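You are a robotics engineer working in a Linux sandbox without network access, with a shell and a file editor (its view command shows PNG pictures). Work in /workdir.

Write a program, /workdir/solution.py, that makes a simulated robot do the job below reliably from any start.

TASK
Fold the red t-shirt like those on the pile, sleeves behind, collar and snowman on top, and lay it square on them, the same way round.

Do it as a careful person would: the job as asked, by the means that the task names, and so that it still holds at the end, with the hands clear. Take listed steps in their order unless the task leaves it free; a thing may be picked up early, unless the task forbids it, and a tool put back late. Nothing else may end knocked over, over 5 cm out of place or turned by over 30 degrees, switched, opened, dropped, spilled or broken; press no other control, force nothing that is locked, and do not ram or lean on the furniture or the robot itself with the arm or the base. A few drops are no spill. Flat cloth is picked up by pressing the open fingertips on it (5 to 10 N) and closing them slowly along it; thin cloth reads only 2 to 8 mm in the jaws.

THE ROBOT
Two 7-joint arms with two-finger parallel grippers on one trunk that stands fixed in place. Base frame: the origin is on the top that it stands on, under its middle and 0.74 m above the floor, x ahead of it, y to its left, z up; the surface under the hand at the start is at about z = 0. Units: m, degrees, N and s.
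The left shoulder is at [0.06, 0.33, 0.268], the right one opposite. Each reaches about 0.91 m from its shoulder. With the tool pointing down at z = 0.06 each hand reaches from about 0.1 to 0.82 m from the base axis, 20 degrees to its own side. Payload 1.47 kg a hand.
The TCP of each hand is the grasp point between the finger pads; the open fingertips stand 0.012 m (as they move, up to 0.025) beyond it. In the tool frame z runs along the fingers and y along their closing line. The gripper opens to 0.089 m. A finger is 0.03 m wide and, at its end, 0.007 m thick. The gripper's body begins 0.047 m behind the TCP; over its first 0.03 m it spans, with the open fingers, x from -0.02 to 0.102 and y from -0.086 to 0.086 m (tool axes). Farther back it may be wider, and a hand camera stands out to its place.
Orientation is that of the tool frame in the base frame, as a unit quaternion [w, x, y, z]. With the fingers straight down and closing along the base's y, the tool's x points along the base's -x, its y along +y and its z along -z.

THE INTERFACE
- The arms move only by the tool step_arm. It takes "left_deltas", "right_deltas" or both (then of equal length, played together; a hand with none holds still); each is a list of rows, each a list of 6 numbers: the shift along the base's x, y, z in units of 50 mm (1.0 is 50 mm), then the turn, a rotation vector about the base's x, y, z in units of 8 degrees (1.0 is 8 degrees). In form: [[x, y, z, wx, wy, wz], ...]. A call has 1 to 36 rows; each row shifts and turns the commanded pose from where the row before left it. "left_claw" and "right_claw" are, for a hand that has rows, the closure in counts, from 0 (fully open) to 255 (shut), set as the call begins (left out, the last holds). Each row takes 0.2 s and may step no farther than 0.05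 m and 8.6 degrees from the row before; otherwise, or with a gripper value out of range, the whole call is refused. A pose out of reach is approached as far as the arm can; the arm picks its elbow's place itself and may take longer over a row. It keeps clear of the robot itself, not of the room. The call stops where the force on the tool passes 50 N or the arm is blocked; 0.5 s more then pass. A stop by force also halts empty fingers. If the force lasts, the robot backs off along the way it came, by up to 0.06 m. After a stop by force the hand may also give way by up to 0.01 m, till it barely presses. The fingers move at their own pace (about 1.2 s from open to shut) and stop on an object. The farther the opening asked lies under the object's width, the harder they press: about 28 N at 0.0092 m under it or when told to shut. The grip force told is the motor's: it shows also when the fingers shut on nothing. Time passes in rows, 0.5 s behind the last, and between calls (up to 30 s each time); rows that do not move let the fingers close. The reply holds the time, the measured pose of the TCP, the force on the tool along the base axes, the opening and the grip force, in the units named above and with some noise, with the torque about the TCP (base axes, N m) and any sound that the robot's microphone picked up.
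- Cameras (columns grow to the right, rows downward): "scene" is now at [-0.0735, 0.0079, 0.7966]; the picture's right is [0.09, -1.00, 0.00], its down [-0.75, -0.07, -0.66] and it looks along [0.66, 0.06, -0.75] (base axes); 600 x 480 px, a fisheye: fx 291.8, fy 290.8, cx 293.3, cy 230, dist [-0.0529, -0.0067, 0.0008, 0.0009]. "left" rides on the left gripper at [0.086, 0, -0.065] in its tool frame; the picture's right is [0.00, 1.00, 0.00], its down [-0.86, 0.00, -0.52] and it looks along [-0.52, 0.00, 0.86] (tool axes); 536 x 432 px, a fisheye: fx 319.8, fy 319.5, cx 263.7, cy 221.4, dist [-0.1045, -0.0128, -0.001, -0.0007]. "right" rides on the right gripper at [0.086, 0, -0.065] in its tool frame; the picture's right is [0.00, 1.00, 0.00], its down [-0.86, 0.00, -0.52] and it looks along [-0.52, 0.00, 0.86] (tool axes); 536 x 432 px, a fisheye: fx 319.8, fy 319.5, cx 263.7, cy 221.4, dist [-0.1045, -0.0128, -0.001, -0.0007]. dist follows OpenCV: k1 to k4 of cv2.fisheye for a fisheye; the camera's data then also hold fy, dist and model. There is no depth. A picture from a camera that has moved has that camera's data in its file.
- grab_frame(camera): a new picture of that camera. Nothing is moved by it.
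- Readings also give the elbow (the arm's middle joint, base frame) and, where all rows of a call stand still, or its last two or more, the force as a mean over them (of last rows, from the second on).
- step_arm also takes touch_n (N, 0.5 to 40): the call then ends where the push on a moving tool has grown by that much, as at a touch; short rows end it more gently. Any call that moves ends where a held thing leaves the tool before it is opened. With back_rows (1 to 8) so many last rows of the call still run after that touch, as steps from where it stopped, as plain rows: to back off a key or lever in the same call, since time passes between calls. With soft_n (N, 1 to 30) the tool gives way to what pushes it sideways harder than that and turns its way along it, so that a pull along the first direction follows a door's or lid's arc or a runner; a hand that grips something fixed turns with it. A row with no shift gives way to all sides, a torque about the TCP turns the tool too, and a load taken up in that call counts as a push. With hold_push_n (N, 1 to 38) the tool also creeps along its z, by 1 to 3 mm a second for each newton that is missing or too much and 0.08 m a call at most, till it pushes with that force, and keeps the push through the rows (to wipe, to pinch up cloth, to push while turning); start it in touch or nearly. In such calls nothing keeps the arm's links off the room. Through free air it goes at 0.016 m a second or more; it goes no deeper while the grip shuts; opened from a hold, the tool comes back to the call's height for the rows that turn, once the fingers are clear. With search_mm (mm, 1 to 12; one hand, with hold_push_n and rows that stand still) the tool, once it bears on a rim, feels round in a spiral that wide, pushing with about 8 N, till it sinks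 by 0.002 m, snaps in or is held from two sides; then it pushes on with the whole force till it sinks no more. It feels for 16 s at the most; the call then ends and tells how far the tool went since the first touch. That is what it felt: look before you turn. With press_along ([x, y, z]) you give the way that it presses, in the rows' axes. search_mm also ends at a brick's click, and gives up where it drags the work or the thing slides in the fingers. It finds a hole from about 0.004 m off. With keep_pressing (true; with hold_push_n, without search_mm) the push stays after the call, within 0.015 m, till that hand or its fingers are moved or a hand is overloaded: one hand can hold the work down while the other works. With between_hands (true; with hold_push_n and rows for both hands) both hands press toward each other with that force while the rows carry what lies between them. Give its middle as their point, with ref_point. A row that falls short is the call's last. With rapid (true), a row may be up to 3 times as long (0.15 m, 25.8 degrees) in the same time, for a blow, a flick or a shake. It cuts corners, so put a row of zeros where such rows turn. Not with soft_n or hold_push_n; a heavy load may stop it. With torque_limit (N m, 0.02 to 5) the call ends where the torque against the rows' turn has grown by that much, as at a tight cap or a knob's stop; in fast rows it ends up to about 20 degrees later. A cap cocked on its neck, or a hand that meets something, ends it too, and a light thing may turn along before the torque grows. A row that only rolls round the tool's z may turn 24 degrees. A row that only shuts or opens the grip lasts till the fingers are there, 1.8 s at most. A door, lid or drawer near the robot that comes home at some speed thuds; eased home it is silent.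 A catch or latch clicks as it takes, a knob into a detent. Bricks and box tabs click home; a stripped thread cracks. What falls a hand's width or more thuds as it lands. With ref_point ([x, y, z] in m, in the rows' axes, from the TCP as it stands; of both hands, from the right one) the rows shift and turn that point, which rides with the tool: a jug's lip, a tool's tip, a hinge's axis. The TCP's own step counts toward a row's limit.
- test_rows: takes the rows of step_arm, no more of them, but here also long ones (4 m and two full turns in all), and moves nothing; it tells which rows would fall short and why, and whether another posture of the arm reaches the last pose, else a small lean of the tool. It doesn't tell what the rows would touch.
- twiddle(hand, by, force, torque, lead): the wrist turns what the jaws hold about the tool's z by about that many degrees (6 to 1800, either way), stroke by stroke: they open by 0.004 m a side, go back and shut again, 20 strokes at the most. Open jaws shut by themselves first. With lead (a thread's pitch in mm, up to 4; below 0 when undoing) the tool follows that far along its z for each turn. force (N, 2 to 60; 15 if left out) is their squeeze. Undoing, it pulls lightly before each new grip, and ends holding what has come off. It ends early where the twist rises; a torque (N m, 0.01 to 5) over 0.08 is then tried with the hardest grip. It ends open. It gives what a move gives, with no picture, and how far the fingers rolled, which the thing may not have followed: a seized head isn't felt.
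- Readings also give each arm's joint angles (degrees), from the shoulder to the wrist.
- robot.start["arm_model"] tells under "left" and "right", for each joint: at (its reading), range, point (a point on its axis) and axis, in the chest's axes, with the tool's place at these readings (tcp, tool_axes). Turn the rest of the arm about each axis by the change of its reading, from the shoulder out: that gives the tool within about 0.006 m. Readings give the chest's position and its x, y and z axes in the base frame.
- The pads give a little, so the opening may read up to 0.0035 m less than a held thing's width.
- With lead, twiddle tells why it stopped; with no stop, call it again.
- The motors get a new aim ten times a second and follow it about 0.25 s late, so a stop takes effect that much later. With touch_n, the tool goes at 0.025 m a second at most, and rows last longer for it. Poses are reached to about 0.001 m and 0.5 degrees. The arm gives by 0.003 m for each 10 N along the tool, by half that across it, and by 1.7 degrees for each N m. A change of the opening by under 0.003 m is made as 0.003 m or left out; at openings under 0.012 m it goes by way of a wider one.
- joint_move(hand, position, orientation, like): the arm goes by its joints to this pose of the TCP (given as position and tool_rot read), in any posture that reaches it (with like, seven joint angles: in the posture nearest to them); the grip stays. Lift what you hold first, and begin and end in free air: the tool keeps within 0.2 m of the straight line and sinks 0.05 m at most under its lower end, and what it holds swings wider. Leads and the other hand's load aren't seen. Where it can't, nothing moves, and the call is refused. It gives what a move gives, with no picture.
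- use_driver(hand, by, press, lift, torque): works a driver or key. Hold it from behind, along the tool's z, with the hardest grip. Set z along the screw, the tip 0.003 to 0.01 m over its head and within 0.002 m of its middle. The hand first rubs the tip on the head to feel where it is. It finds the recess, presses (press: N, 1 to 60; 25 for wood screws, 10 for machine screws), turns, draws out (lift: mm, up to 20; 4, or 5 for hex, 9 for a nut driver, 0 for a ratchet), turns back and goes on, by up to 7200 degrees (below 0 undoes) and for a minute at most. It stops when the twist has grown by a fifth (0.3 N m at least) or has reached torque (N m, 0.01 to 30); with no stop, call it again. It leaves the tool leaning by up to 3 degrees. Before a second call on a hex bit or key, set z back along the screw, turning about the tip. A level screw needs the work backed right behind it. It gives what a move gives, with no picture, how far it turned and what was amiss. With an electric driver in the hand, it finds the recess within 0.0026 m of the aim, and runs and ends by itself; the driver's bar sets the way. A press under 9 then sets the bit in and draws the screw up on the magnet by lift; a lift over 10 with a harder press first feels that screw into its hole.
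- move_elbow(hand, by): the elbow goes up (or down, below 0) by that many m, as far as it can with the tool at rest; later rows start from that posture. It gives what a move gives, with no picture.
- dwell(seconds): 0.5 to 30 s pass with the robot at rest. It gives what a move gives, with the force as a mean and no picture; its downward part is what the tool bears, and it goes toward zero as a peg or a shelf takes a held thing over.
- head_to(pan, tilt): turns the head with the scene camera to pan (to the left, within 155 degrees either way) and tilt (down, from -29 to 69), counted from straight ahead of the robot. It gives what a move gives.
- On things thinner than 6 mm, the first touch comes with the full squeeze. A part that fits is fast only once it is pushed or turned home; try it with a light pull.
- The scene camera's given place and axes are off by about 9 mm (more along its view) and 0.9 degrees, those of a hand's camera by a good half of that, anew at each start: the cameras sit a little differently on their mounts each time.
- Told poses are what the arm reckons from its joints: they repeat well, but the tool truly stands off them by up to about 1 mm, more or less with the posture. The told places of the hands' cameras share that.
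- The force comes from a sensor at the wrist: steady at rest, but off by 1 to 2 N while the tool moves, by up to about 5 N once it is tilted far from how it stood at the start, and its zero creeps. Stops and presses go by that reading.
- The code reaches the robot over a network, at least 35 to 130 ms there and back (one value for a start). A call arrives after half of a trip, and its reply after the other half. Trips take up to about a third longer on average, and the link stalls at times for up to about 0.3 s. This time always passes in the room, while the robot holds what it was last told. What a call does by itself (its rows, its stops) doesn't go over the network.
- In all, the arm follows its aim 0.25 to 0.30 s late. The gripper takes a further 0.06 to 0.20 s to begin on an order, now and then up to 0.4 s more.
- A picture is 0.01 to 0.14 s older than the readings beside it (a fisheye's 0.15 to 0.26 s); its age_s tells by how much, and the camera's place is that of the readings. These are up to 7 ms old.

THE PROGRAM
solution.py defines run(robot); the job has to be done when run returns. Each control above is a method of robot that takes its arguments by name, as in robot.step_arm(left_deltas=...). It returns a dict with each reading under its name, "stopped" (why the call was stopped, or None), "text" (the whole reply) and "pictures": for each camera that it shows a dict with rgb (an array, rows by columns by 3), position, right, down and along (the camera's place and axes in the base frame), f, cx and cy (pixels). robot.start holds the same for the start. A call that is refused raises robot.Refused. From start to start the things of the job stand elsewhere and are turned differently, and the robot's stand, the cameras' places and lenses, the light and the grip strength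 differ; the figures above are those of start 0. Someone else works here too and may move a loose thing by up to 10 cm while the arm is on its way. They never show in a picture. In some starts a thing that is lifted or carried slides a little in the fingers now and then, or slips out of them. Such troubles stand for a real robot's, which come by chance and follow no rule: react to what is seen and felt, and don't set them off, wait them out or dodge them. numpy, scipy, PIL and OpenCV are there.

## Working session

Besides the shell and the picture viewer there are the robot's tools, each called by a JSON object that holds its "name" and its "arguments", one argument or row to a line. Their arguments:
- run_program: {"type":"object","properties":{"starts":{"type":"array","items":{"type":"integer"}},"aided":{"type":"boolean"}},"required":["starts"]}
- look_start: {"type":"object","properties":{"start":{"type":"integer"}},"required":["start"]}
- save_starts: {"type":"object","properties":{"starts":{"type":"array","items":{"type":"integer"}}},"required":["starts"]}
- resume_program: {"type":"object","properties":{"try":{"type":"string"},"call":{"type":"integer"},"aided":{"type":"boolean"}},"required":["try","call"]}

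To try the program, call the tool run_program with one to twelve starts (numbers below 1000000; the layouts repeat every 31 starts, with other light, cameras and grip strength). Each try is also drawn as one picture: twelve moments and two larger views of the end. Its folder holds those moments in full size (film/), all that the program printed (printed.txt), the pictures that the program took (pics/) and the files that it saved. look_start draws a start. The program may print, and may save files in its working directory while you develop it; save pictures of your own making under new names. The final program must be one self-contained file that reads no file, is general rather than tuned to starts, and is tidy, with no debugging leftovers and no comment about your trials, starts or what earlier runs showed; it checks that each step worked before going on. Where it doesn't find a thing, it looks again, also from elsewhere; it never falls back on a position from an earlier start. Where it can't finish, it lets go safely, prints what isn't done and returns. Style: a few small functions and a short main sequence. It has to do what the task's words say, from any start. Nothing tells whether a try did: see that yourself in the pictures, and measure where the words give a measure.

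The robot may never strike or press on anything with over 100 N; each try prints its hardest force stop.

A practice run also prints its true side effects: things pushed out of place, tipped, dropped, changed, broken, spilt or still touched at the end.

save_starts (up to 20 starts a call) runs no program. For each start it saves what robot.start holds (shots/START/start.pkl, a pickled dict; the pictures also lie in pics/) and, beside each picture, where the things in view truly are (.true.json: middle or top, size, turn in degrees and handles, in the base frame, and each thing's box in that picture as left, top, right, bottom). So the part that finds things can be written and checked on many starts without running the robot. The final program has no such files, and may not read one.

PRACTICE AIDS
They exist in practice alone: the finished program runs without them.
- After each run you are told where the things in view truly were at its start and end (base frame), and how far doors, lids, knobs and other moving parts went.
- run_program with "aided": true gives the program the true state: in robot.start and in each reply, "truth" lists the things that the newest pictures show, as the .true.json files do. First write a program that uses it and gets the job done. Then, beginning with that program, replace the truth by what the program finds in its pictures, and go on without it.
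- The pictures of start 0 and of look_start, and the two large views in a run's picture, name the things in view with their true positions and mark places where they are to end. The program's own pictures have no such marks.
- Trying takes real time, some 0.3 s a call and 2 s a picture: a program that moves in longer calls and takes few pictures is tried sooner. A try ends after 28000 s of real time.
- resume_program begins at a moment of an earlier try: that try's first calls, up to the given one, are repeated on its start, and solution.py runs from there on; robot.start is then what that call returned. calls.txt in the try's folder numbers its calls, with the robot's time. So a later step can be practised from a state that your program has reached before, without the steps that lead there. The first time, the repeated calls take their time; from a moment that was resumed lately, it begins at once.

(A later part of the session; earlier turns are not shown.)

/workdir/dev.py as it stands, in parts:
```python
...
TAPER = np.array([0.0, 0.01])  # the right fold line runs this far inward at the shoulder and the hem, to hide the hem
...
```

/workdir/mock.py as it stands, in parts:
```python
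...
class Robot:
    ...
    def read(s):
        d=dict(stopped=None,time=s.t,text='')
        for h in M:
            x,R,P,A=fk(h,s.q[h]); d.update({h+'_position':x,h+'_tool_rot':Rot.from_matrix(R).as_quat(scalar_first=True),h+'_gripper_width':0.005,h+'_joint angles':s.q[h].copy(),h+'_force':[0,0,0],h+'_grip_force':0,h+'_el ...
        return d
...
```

View /workdir/tmp/e.png

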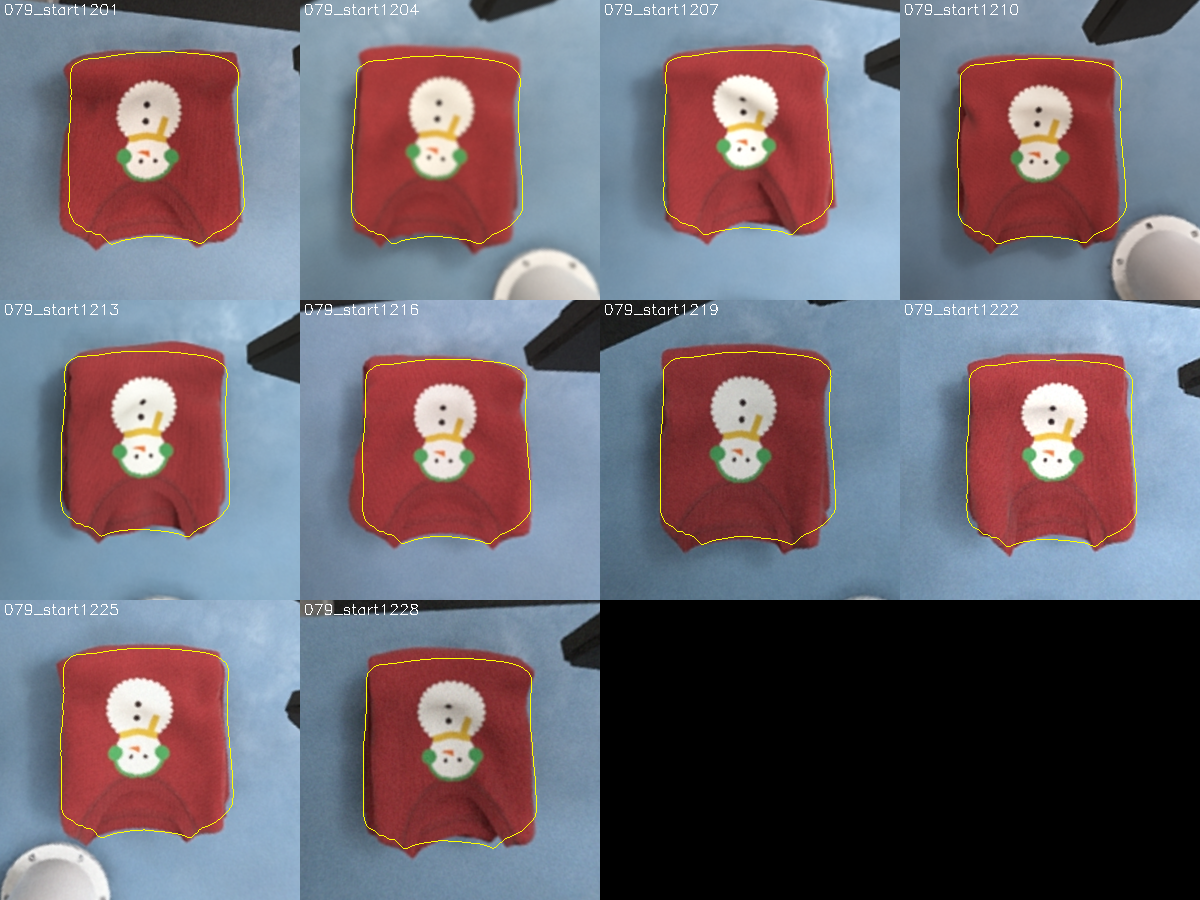

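{"name": "run_program", "arguments": {
  "starts": [1202,1205,1208,1211,1214,1217,1220,1223,1226,1229]
}}

```text
start 1202: the program ran to its end; ended at 135 s after 72 calls; force stops 0; side effects: none; picture: runs/080_start1202/film.png
truly, at the start (base frame, m): red t-shirt middle [0.255, -0.03, 0.002], its own corners (two of the hem, then the upper outer ends) [[0.473, -0.163, 0.002], [0.446, 0.137, 0.003], [0.134, 0.19, 0.003], [0.174, -0.269, 0.003]], the middle of its top edge [0.076, -0.046, 0.002], 100% lying open; yarn peg middle [0.253, -0.52, 0.065], turned 90.0 degrees; folded red t-shirt middle [0.272, 0.386, 0.051], turned 115.0 degrees; yarn peg middle [0.197, -0.52, 0.065], turned 90.0 degrees; folded red t-shirt middle [0.272, 0.392, 0.03], turned 116.0 degrees; yarn peg middle [0.253, -0.575, 0.065], turned 90.0 degrees; folded red t-shirt middle [0.269, 0.383, 0.01], turned 114.0 degrees; yarn peg middle [0.197, -0.575, 0.065], turned 90.0 degrees
truly, at the end (base frame, m): red t-shirt middle [0.282, 0.396, 0.073], its own corners (two of the hem, then the upper outer ends) [[0.204, 0.327, 0.068], [0.182, 0.383, 0.071], [0.266, 0.342, 0.07], [0.238, 0.444, 0.075]], the middle of its top edge [0.198, 0.356, 0.069], 26% lying open; folded red t-shirt middle [0.273, 0.386, 0.051], turned 115.0 degrees; yarn peg middle [0.253, -0.52, 0.065], turned 90.0 degrees; folded red t-shirt middle [0.272, 0.392, 0.03], turned 116.0 degrees; yarn peg middle [0.197, -0.52, 0.065], turned 90.0 degrees; folded red t-shirt middle [0.269, 0.383, 0.01], turned 114.0 degrees; yarn peg middle [0.253, -0.575, 0.065], turned 90.0 degrees; yarn peg middle [0.197, -0.575, 0.065], turned 90.0 degrees; peg block middle [0.225, -0.59, 0.015],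 turned 90.0 degrees; swift arm middle [0.37, -0.63, 0.008], turned 90.0 degrees
Done: the shirt lies folded on the pile.

start 1205: the program ran to its end; ended at 126 s after 72 calls; force stops 0; side effects: none; picture: runs/080_start1205/film.png
truly, at the start (base frame, m): red t-shirt middle [0.255, -0.03, 0.002], its own corners (two of the hem, then the upper outer ends) [[0.473, -0.163, 0.002], [0.446, 0.137, 0.003], [0.134, 0.19, 0.003], [0.174, -0.269, 0.003]], the middle of its top edge [0.076, -0.046, 0.002], 100% lying open; folded red t-shirt middle [0.33, 0.325, 0.051], turned 94.0 degrees; folded red t-shirt middle [0.33, 0.329, 0.03], turned 95.0 degrees; folded red t-shirt middle [0.325, 0.324, 0.01], turned 93.0 degrees; yarn peg middle [0.253, -0.52, 0.065], turned 90.0 degrees; yarn peg middle [0.197, -0.52, 0.065], turned 90.0 degrees; yarn peg middle [0.253, -0.575, 0.065], turned 90.0 degrees
truly, at the end (base frame, m): red t-shirt middle [0.342, 0.333, 0.076], its own corners (two of the hem, then the upper outer ends) [[0.243, 0.305, 0.073], [0.259, 0.358, 0.069], [0.302, 0.309, 0.069], [0.311, 0.379, 0.091]], the middle of its top edge [0.247, 0.33, 0.072], 25% lying open; folded red t-shirt middle [0.33, 0.325, 0.051], turned 94.0 degrees; yarn peg middle [0.253, -0.52, 0.065], turned 90.0 degrees; folded red t-shirt middle [0.33, 0.329, 0.03], turned 95.0 degrees; yarn peg middle [0.197, -0.52, 0.065], turned 90.0 degrees; folded red t-shirt middle [0.325, 0.324, 0.01], turned 93.0 degrees; yarn peg middle [0.253, -0.575, 0.065], turned 90.0 degrees; yarn peg middle [0.197, -0.575, 0.065], turned 90.0 degrees; peg block middle [0.225, -0.59, 0.015], turned 90.0 degrees; swift arm middle [0.37, -0.63, 0.008], turned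 90.0 degrees
Done: the shirt lies folded on the pile.

start 1208: the program ran to its end; ended at 122 s after 72 calls; force stops 0; side effects: none; picture: runs/080_start1208/film.png
truly, at the start (base frame, m): red t-shirt middle [0.255, -0.03, 0.002], its own corners (two of the hem, then the upper outer ends) [[0.473, -0.163, 0.002], [0.446, 0.137, 0.003], [0.134, 0.19, 0.003], [0.174, -0.269, 0.003]], the middle of its top edge [0.076, -0.046, 0.002], 100% lying open; folded red t-shirt middle [0.365, 0.293, 0.051], turned 92.0 degrees; folded red t-shirt middle [0.365, 0.298, 0.03], turned 93.0 degrees; folded red t-shirt middle [0.36, 0.293, 0.01], turned 90.0 degrees; yarn peg middle [0.253, -0.52, 0.065], turned 90.0 degrees; yarn peg middle [0.197, -0.52, 0.065], turned 90.0 degrees; yarn peg middle [0.253, -0.575, 0.065], turned 90.0 degrees; yarn peg middle [0.197, -0.575, 0.065], turned 90.0 degrees; swift arm middle [0.37, -0.63, 0.008], turned 90.0 degrees
truly, at the end (base frame, m): red t-shirt middle [0.376, 0.298, 0.074], its own corners (two of the hem, then the upper outer ends) [[0.278, 0.273, 0.076], [0.279, 0.324, 0.071], [0.35, 0.251, 0.073], [0.352, 0.358, 0.079]], the middle of its top edge [0.281, 0.295, 0.076], 25% lying open; folded red t-shirt middle [0.365, 0.293, 0.051], turned 92.0 degrees; yarn peg middle [0.253, -0.52, 0.065], turned 90.0 degrees; folded red t-shirt middle [0.365, 0.298, 0.03], turned 93.0 degrees; yarn peg middle [0.197, -0.52, 0.065], turned 90.0 degrees; folded red t-shirt middle [0.36, 0.293, 0.01], turned 90.0 degrees; yarn peg middle [0.253, -0.575, 0.065], turned 90.0 degrees; yarn peg middle [0.197, -0.575, 0.065], turned 90.0 degrees; peg block middle [0.225, -0.59, 0.015], turned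 90.0 degrees; swift arm middle [0.37, -0.63, 0.008], turned 90.0 degrees
Done: the shirt lies folded on the pile.

start 1211: the program ran to its end; ended at 132 s after 72 calls; force stops 0; side effects: none; picture: runs/080_start1211/film.png
truly, at the start (base frame, m): red t-shirt middle [0.255, -0.03, 0.002], its own corners (two of the hem, then the upper outer ends) [[0.473, -0.163, 0.002], [0.446, 0.137, 0.003], [0.134, 0.19, 0.003], [0.174, -0.269, 0.003]], the middle of its top edge [0.076, -0.046, 0.002], 100% lying open; folded red t-shirt middle [0.281, 0.327, 0.051], turned 79.0 degrees; folded red t-shirt middle [0.284, 0.334, 0.03], turned 80.0 degrees; folded red t-shirt middle [0.278, 0.329, 0.01], turned 78.0 degrees; yarn peg middle [0.253, -0.52, 0.065], turned 90.0 degrees; yarn peg middle [0.197, -0.52, 0.065], turned 90.0 degrees
truly, at the end (base frame, m): red t-shirt middle [0.296, 0.329, 0.074], its own corners (two of the hem, then the upper outer ends) [[0.194, 0.328, 0.077], [0.205, 0.367, 0.071], [0.261, 0.292, 0.07], [0.28, 0.384, 0.074]], the middle of its top edge [0.203, 0.342, 0.079], 26% lying open; folded red t-shirt middle [0.282, 0.326, 0.051], turned 80.0 degrees; yarn peg middle [0.253, -0.52, 0.065], turned 90.0 degrees; folded red t-shirt middle [0.285, 0.333, 0.03], turned 81.0 degrees; yarn peg middle [0.197, -0.52, 0.065], turned 90.0 degrees; folded red t-shirt middle [0.279, 0.328, 0.01], turned 78.0 degrees; yarn peg middle [0.253, -0.575, 0.065], turned 90.0 degrees; yarn peg middle [0.197, -0.575, 0.065], turned 90.0 degrees; peg block middle [0.225, -0.59, 0.015], turned 90.0 degrees; swift arm middle [0.37, -0.63, 0.008], turned 90.0 degrees
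Done: the shirt lies folded on the pile.

start 1214: the program ran to its end; ended at 125 s after 72 calls; force stops 0; side effects: none; picture: runs/080_start1214/film.png
truly, at the start (base frame, m): red t-shirt middle [0.255, -0.03, 0.002], its own corners (two of the hem, then the upper outer ends) [[0.473, -0.163, 0.002], [0.446, 0.137, 0.003], [0.134, 0.19, 0.003], [0.174, -0.269, 0.003]], the middle of its top edge [0.076, -0.046, 0.002], 100% lying open; yarn peg middle [0.253, -0.52, 0.065], turned 90.0 degrees; folded red t-shirt middle [0.314, 0.307, 0.051], turned 64.0 degrees; folded red t-shirt middle [0.322, 0.313, 0.03], turned 65.0 degrees; yarn peg middle [0.197, -0.52, 0.065], turned 90.0 degrees; yarn peg middle [0.253, -0.575, 0.065], turned 90.0 degrees; folded red t-shirt middle [0.315, 0.31, 0.01], turned 62.0 degrees; yarn peg middle [0.197, -0.575, 0.065], turned 90.0 degrees; swift arm middle [0.37, -0.63, 0.008], turned 90.0 degrees; peg block middle [0.225, -0.59, 0.015], turned 90.0 degrees
truly, at the end (base frame, m): red t-shirt middle [0.331, 0.303, 0.075], its own corners (two of the hem, then the upper outer ends) [[0.235, 0.314, 0.07], [0.25, 0.357, 0.074], [0.285, 0.277, 0.071], [0.33, 0.363, 0.075]], the middle of its top edge [0.243, 0.337, 0.074], 25% lying open; folded red t-shirt middle [0.314, 0.307, 0.051], turned 64.0 degrees; yarn peg middle [0.253, -0.52, 0.065], turned 90.0 degrees; folded red t-shirt middle [0.322, 0.313, 0.03], turned 65.0 degrees; yarn peg middle [0.197, -0.52, 0.065], turned 90.0 degrees; folded red t-shirt middle [0.315, 0.31, 0.01], turned 62.0 degrees; yarn peg middle [0.253, -0.575, 0.065], turned 90.0 degrees; yarn peg middle [0.197, -0.575, 0.065], turned 90.0 degrees; peg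 block middle [0.225, -0.59, 0.015], turned 90.0 degrees; swift arm middle [0.37, -0.63, 0.008], turned 90.0 degrees
Done: the shirt lies folded on the pile.

start 1217: the program ran to its end; ended at 129 s after 72 calls; force stops 0; side effects: none; picture: runs/080_start1217/film.png
truly, at the start (base frame, m): red t-shirt middle [0.255, -0.03, 0.002], its own corners (two of the hem, then the upper outer ends) [[0.473, -0.163, 0.002], [0.446, 0.137, 0.003], [0.134, 0.19, 0.003], [0.174, -0.269, 0.003]], the middle of its top edge [0.076, -0.046, 0.002], 100% lying open; folded red t-shirt middle [0.293, 0.384, 0.051], turned 88.0 degrees; yarn peg middle [0.253, -0.52, 0.065], turned 90.0 degrees; folded red t-shirt middle [0.293, 0.391, 0.03], turned 89.0 degrees; folded red t-shirt middle [0.288, 0.385, 0.01], turned 87.0 degrees; yarn peg middle [0.197, -0.52, 0.065], turned 90.0 degrees; yarn peg middle [0.253, -0.575, 0.065], turned 90.0 degrees; yarn peg middle [0.197, -0.575, 0.065], turned 90.0 degrees; swift arm middle [0.37, -0.63, 0.008], turned 90.0 degrees; peg block middle [0.225, -0.59, 0.015], turned 90.0 degrees
truly, at the end (base frame, m): red t-shirt middle [0.308, 0.387, 0.074], its own corners (two of the hem, then the upper outer ends) [[0.213, 0.349, 0.072], [0.208, 0.435, 0.071], [0.29, 0.335, 0.07], [0.281, 0.436, 0.076]], the middle of its top edge [0.219, 0.386, 0.068], 26% lying open; folded red t-shirt middle [0.293, 0.384, 0.051], turned 88.0 degrees; yarn peg middle [0.253, -0.52, 0.065], turned 90.0 degrees; folded red t-shirt middle [0.293, 0.391, 0.03], turned 89.0 degrees; yarn peg middle [0.197, -0.52, 0.065], turned 90.0 degrees; folded red t-shirt middle [0.288, 0.385, 0.01], turned 87.0 degrees; yarn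 peg middle [0.253, -0.575, 0.065], turned 90.0 degrees; yarn peg middle [0.197, -0.575, 0.065], turned 90.0 degrees; peg block middle [0.225, -0.59, 0.015], turned 90.0 degrees; swift arm middle [0.37, -0.63, 0.008], turned 90.0 degrees
Done: the shirt lies folded on the pile.

start 1220: the program ran to its end; ended at 130 s after 72 calls; force stops 0; side effects: none; picture: runs/080_start1220/film.png
truly, at the start (base frame, m): red t-shirt middle [0.255, -0.03, 0.002], its own corners (two of the hem, then the upper outer ends) [[0.473, -0.163, 0.002], [0.446, 0.137, 0.003], [0.134, 0.19, 0.003], [0.174, -0.269, 0.003]], the middle of its top edge [0.076, -0.046, 0.002], 100% lying open; folded red t-shirt middle [0.315, 0.356, 0.051], turned 89.0 degrees; folded red t-shirt middle [0.316, 0.363, 0.03], turned 90.0 degrees; folded red t-shirt middle [0.311, 0.357, 0.01], turned 88.0 degrees; yarn peg middle [0.253, -0.52, 0.065], turned 90.0 degrees; yarn peg middle [0.197, -0.52, 0.065], turned 90.0 degrees
truly, at the end (base frame, m): red t-shirt middle [0.325, 0.36, 0.073], its own corners (two of the hem, then the upper outer ends) [[0.224, 0.341, 0.069], [0.232, 0.393, 0.07], [0.282, 0.331, 0.07], [0.297, 0.409, 0.079]], the middle of its top edge [0.231, 0.359, 0.073], 27% lying open; folded red t-shirt middle [0.315, 0.356, 0.051], turned 89.0 degrees; yarn peg middle [0.253, -0.52, 0.065], turned 90.0 degrees; folded red t-shirt middle [0.316, 0.363, 0.03], turned 90.0 degrees; yarn peg middle [0.197, -0.52, 0.065], turned 90.0 degrees; folded red t-shirt middle [0.311, 0.357, 0.01], turned 88.0 degrees; yarn peg middle [0.253, -0.575, 0.065], turned 90.0 degrees; yarn peg middle [0.197, -0.575, 0.065], turned 90.0 degrees; peg block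 middle [0.225, -0.59, 0.015], turned 90.0 degrees; swift arm middle [0.37, -0.63, 0.008], turned 90.0 degrees
Done: the shirt lies folded on the pile.

start 1223: the program ran to its end; ended at 128 s after 72 calls; force stops 0; side effects: none; picture: runs/080_start1223/film.png
truly, at the start (base frame, m): red t-shirt middle [0.255, -0.03, 0.002], its own corners (two of the hem, then the upper outer ends) [[0.473, -0.163, 0.002], [0.446, 0.137, 0.003], [0.134, 0.19, 0.003], [0.174, -0.269, 0.003]], the middle of its top edge [0.076, -0.046, 0.002], 100% lying open; folded red t-shirt middle [0.354, 0.3, 0.051], turned 103.0 degrees; folded red t-shirt middle [0.354, 0.303, 0.03], turned 104.0 degrees; folded red t-shirt middle [0.35, 0.296, 0.01], turned 101.0 degrees; yarn peg middle [0.253, -0.52, 0.065], turned 90.0 degrees; yarn peg middle [0.253, -0.575, 0.065], turned 90.0 degrees; yarn peg middle [0.197, -0.52, 0.065], turned 90.0 degrees; swift arm middle [0.37, -0.63, 0.008], turned 90.0 degrees; yarn peg middle [0.197, -0.575, 0.065], turned 90.0 degrees; peg block middle [0.225, -0.59, 0.015], turned 90.0 degrees
truly, at the end (base frame, m): red t-shirt middle [0.363, 0.305, 0.074], its own corners (two of the hem, then the upper outer ends) [[0.281, 0.243, 0.068], [0.271, 0.339, 0.081], [0.344, 0.262, 0.07], [0.316, 0.34, 0.083]], the middle of its top edge [0.269, 0.283, 0.069], 27% lying open; folded red t-shirt middle [0.355, 0.3, 0.051], turned 103.0 degrees; yarn peg middle [0.253, -0.52, 0.065], turned 90.0 degrees; folded red t-shirt middle [0.354, 0.303, 0.03], turned 104.0 degrees; yarn peg middle [0.197, -0.52, 0.065], turned 90.0 degrees; folded red t-shirt middle [0.35, 0.296, 0.01], turned 101.0 degrees; yarn peg middle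 [0.253, -0.575, 0.065], turned 90.0 degrees; yarn peg middle [0.197, -0.575, 0.065], turned 90.0 degrees; peg block middle [0.225, -0.59, 0.015], turned 90.0 degrees; swift arm middle [0.37, -0.63, 0.008], turned 90.0 degrees
Done: the shirt lies folded on the pile.

start 1226: the program ran to its end; ended at 126 s after 72 calls; force stops 0; side effects: none; picture: runs/080_start1226/film.png
truly, at the start (base frame, m): red t-shirt middle [0.255, -0.03, 0.002], its own corners (two of the hem, then the upper outer ends) [[0.473, -0.163, 0.002], [0.446, 0.137, 0.003], [0.134, 0.19, 0.003], [0.174, -0.269, 0.003]], the middle of its top edge [0.076, -0.046, 0.002], 100% lying open; folded red t-shirt middle [0.307, 0.351, 0.051], turned 73.0 degrees; folded red t-shirt middle [0.313, 0.358, 0.03], turned 74.0 degrees; folded red t-shirt middle [0.306, 0.354, 0.01], turned 72.0 degrees; yarn peg middle [0.253, -0.52, 0.065], turned 90.0 degrees
truly, at the end (base frame, m): red t-shirt middle [0.32, 0.353, 0.074], its own corners (two of the hem, then the upper outer ends) [[0.22, 0.354, 0.071], [0.238, 0.402, 0.076], [0.286, 0.315, 0.07], [0.315, 0.417, 0.075]], the middle of its top edge [0.228, 0.385, 0.076], 26% lying open; folded red t-shirt middle [0.308, 0.351, 0.051], turned 73.0 degrees; yarn peg middle [0.253, -0.52, 0.065], turned 90.0 degrees; folded red t-shirt middle [0.313, 0.358, 0.03], turned 75.0 degrees; yarn peg middle [0.197, -0.52, 0.065], turned 90.0 degrees; folded red t-shirt middle [0.306, 0.354, 0.01], turned 72.0 degrees; yarn peg middle [0.253, -0.575, 0.065], turned 90.0 degrees; yarn peg middle [0.197, -0.575, 0.065], turned 90.0 degrees; peg block middle [0.225, -0.59, 0.015], turned 90.0 degrees; swift arm middle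 [0.37, -0.63, 0.008], turned 90.0 degrees
Done: the shirt lies folded on the pile.

start 1229: the program ran to its end; ended at 127 s after 72 calls; force stops 0; side effects: none; picture: runs/080_start1229/film.png
truly, at the start (base frame, m): red t-shirt middle [0.255, -0.03, 0.002], its own corners (two of the hem, then the upper outer ends) [[0.473, -0.163, 0.002], [0.446, 0.137, 0.003], [0.134, 0.19, 0.003], [0.174, -0.269, 0.003]], the middle of its top edge [0.076, -0.046, 0.002], 100% lying open; folded red t-shirt middle [0.28, 0.35, 0.051], turned 112.0 degrees; yarn peg middle [0.253, -0.52, 0.065], turned 90.0 degrees; folded red t-shirt middle [0.279, 0.354, 0.03], turned 113.0 degrees; folded red t-shirt middle [0.276, 0.345, 0.01], turned 110.0 degrees; yarn peg middle [0.253, -0.575, 0.065], turned 90.0 degrees; yarn peg middle [0.197, -0.52, 0.065], turned 90.0 degrees; swift arm middle [0.37, -0.63, 0.008], turned 90.0 degrees; yarn peg middle [0.197, -0.575, 0.065], turned 90.0 degrees
truly, at the end (base frame, m): red t-shirt middle [0.29, 0.359, 0.074], its own corners (two of the hem, then the upper outer ends) [[0.221, 0.296, 0.075], [0.206, 0.333, 0.075], [0.277, 0.306, 0.07], [0.236, 0.384, 0.075]], the middle of its top edge [0.195, 0.326, 0.07], 27% lying open; folded red t-shirt middle [0.28, 0.35, 0.051], turned 112.0 degrees; yarn peg middle [0.253, -0.52, 0.065], turned 90.0 degrees; folded red t-shirt middle [0.279, 0.354, 0.03], turned 113.0 degrees; yarn peg middle [0.197, -0.52, 0.065], turned 90.0 degrees; folded red t-shirt middle [0.276, 0.345, 0.01], turned 110.0 degrees; yarn peg middle [0.253, -0.575, 0.065], turned 90.0 degrees; yarn peg middle [0.197, -0.575, 0.065], turned 90.0 degrees; peg block middle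 [0.225, -0.59, 0.015], turned 90.0 degrees; swift arm middle [0.37, -0.63, 0.008], turned 90.0 degrees
Done: the shirt lies folded on the pile.
```

```bash
cd /workdir && r=$(ls runs | tail -1 | cut -c1-3); python3 ev2.py $r; cmp sol.py solution.py && echo same
```

```text
        left right fold collar dW dL stick fill motif yaw rough
080_1202 10 -4 3 4 6 7 6 88 -5 -8 4.3
080_1205 0 -6 3 8 -6 11 2 90 1 -3 3.9
080_1208 -1 -5 5 6 -6 11 3 92 -3 -4 2.5
080_1211 2 -1 6 3 1 9 3 89 -2 0 4.1
080_1214 -1 0 6 1 -1 7 4 92 -2 -3 4.2
080_1217 3 0 2 3 3 5 5 89 0 -3 3.7
080_1220 7 0 7 9 7 16 5 89 -5 -2 3.0
080_1223 3 6 7 11 9 18 10 87 3 -2 2.6
080_1226 5 -6 2 10 -1 12 4 90 -7 -6 4.0
080_1229 6 -3 7 5 3 12 3 90 1 -4 2.4
080 mean 3.4 -1.9 4.8 6.0 1.5 10.8 4.5 89.5 -1.9 -3.7 3.5 | sd 3.4 3.5 2.0 3.2 4.9 3.8 2.2 1.6 3.0 2.2 0.7 | stick>15: 0 >12: 0 max edge 11
same
```

View /workdir/tmp/e.png

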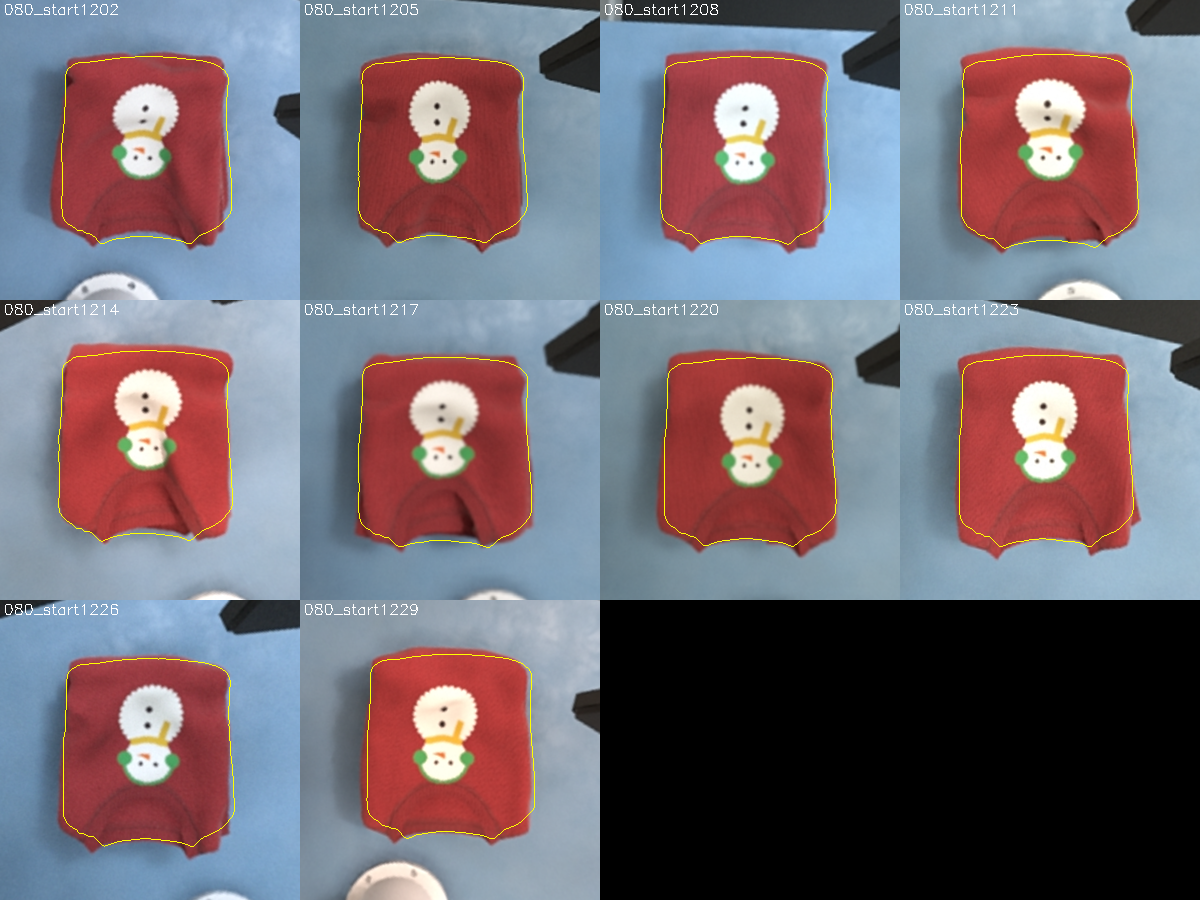

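```bash
cd /workdir && cmp solution.py sol_v13.py && wc -l solution.py && python3 - <<'E'
import ast,re
s=open('solution.py').read(); t=ast.parse(s)
names=[n.name for n in ast.walk(t) if isinstance(n,(ast.FunctionDef,ast.ClassDef))]+[x.id for n in t.body if isinstance(n,ast.Assign) for x in ast.walk(n.targets[0]) if isinstance(x,ast.Name)]
print('used once:',[n for n in names if len(re.findall(r'\b'+n+r'\b',s))<2])
print('leftovers:',re.findall(r'open\(|truth|log\(|stroke|straighten|TAPER|pickle',s))
E
sed -n '1,31p;/^def report/,$p' solution.py
```

```text
479 solution.py
used once: ['run', '__init__']
leftovers: []
"""Fold the red t-shirt and lay it square on the pile.

The shirt is lifted by its right fold line and laid down in a Z, which leaves both sides and sleeves beneath it.
The strip that remains is lifted by its middle and laid on the pile with the collar half on top.
"""
from contextlib import suppress
from dataclasses import dataclass, replace

import cv2
import numpy as np
from scipy import ndimage
from scipy.spatial.transform import Rotation

HANDS = ("left", "right")
SHOULDER = {"left": np.array([0.06, 0.33, 0.268]), "right": np.array([0.06, -0.33, 0.268])}
UPPER_ARM, FOREARM, WRIST_REACH = 0.298, 0.351, 0.63
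WRIST_ROOM = 0.2  # how far the left wrist may go outward from its shoulder
FINGERTIP = 0.025  # the shut fingertips stand this far beyond the TCP
CAMERA_IN_TOOL = np.array([0.086, 0.0, -0.065])
CAMERA_AXES = ("right", "down", "along")
CELL = 0.001
TABLE = np.stack(np.meshgrid(np.arange(-0.08, 0.6, CELL), np.arange(-0.5, 0.65, CELL), indexing="ij"), -1)
LOOKOUTS = np.array([[0.3, 0.0], [0.33, 0.3], [0.33, 0.42], [0.35, -0.12]])
BED = np.array([0.272, 0.012])  # where both hands reach all of the shirt
FLARE = 0.011  # a strip grows this much wider when it is folded in half
RIGHT_TUCK = np.array([0.0, 0.01])  # the right fold line runs this far inward at the shoulder and the hem, to hide the hem
LEFT_TUCK = np.array([0.002, 0.0])  # the left one likewise, to bring its sleeve under the right hand's second pinch
PRESS = 7  # N, for pinching up flat cloth
GRIPS = (0.055, -0.041)  # the hands' places across a strip; the right one catches the lowest sleeve as well
PINCH_TILTS, CARRY_TILTS = (-11, 20), (-20, 33)  # of the left and the right hand, across a strip
ROUNDS = 6
def report(rig, pile):
    """Measure the grown pile against the old one and tell the outcome."""
    stack = measure_pile(rig, pile.centre, pile.top)
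    if stack.top < pile.top + 0.01:
        raise Trouble("the pile has not grown")
    misfit = max(stack.length - pile.length, stack.span - pile.span, abs(pile.local(stack.collar)[1]))
    overhang = (np.abs(pile.local(stack.points)) - [pile.length / 2, pile.span / 2]).max()
    if misfit > 0.025:
        print(f"Not done: the shirt lies on the pile, but is out of square by {100 * misfit:.1f} cm.")
    elif overhang > 0.015:
        print(f"Not done: the shirt lies on the pile, but sticks out by {100 * overhang:.1f} cm.")
    else:
        print("Done: the shirt lies folded on the pile.")


def run(robot):
    """In each round, look at the shirt and the pile and take the step that the shirt's shape calls for."""
    rig = Rig(robot)
    for _ in range(ROUNDS):
        try:
            rig.call("head_to", pan=10, tilt=65)
            park(rig)
            scene = rig.picture("scene")
            if not rig.camera_error.any():
                calibrate(rig, scene)
            pile = find_pile(rig, scene)
            shirt = find_shirt(rig, scene, pile)
            if shirt.length > 1.8 * pile.length and shirt.span > 2.2 * pile.span:
                lift_by_side(rig, scene, shirt, pile.span - FLARE)
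                lay_in_z(rig, shirt, pile.span - FLARE)
            elif shirt.length > 1.8 * pile.length and shirt.span < 1.3 * pile.span:
                lift_by_middle(rig, scene, shirt, pile)
                pile = carry(rig, scene, shirt, pile)
                lay_on_pile(rig, pile)
                park(rig)
                return report(rig, pile)
            else:
                raise Trouble("the shirt lies neither flat nor as a straight strip")
        except Trouble as trouble:
            print("Trouble:", trouble)
            let_go(rig)
    with suppress(Trouble):
        park(rig)
    print("Not done: the shirt does not lie folded on the pile.")
```

```bash
cd /workdir && cmp solution.py sol_v13.py && echo same && wc -l solution.py && python3 -c "import ast;ast.parse(open('solution.py').read());print('parses')" && grep -nE "open\(|truth|pickle|imwrite|\.save\(" solution.py; echo done
```

```text
same
479 solution.py
parses
done
```

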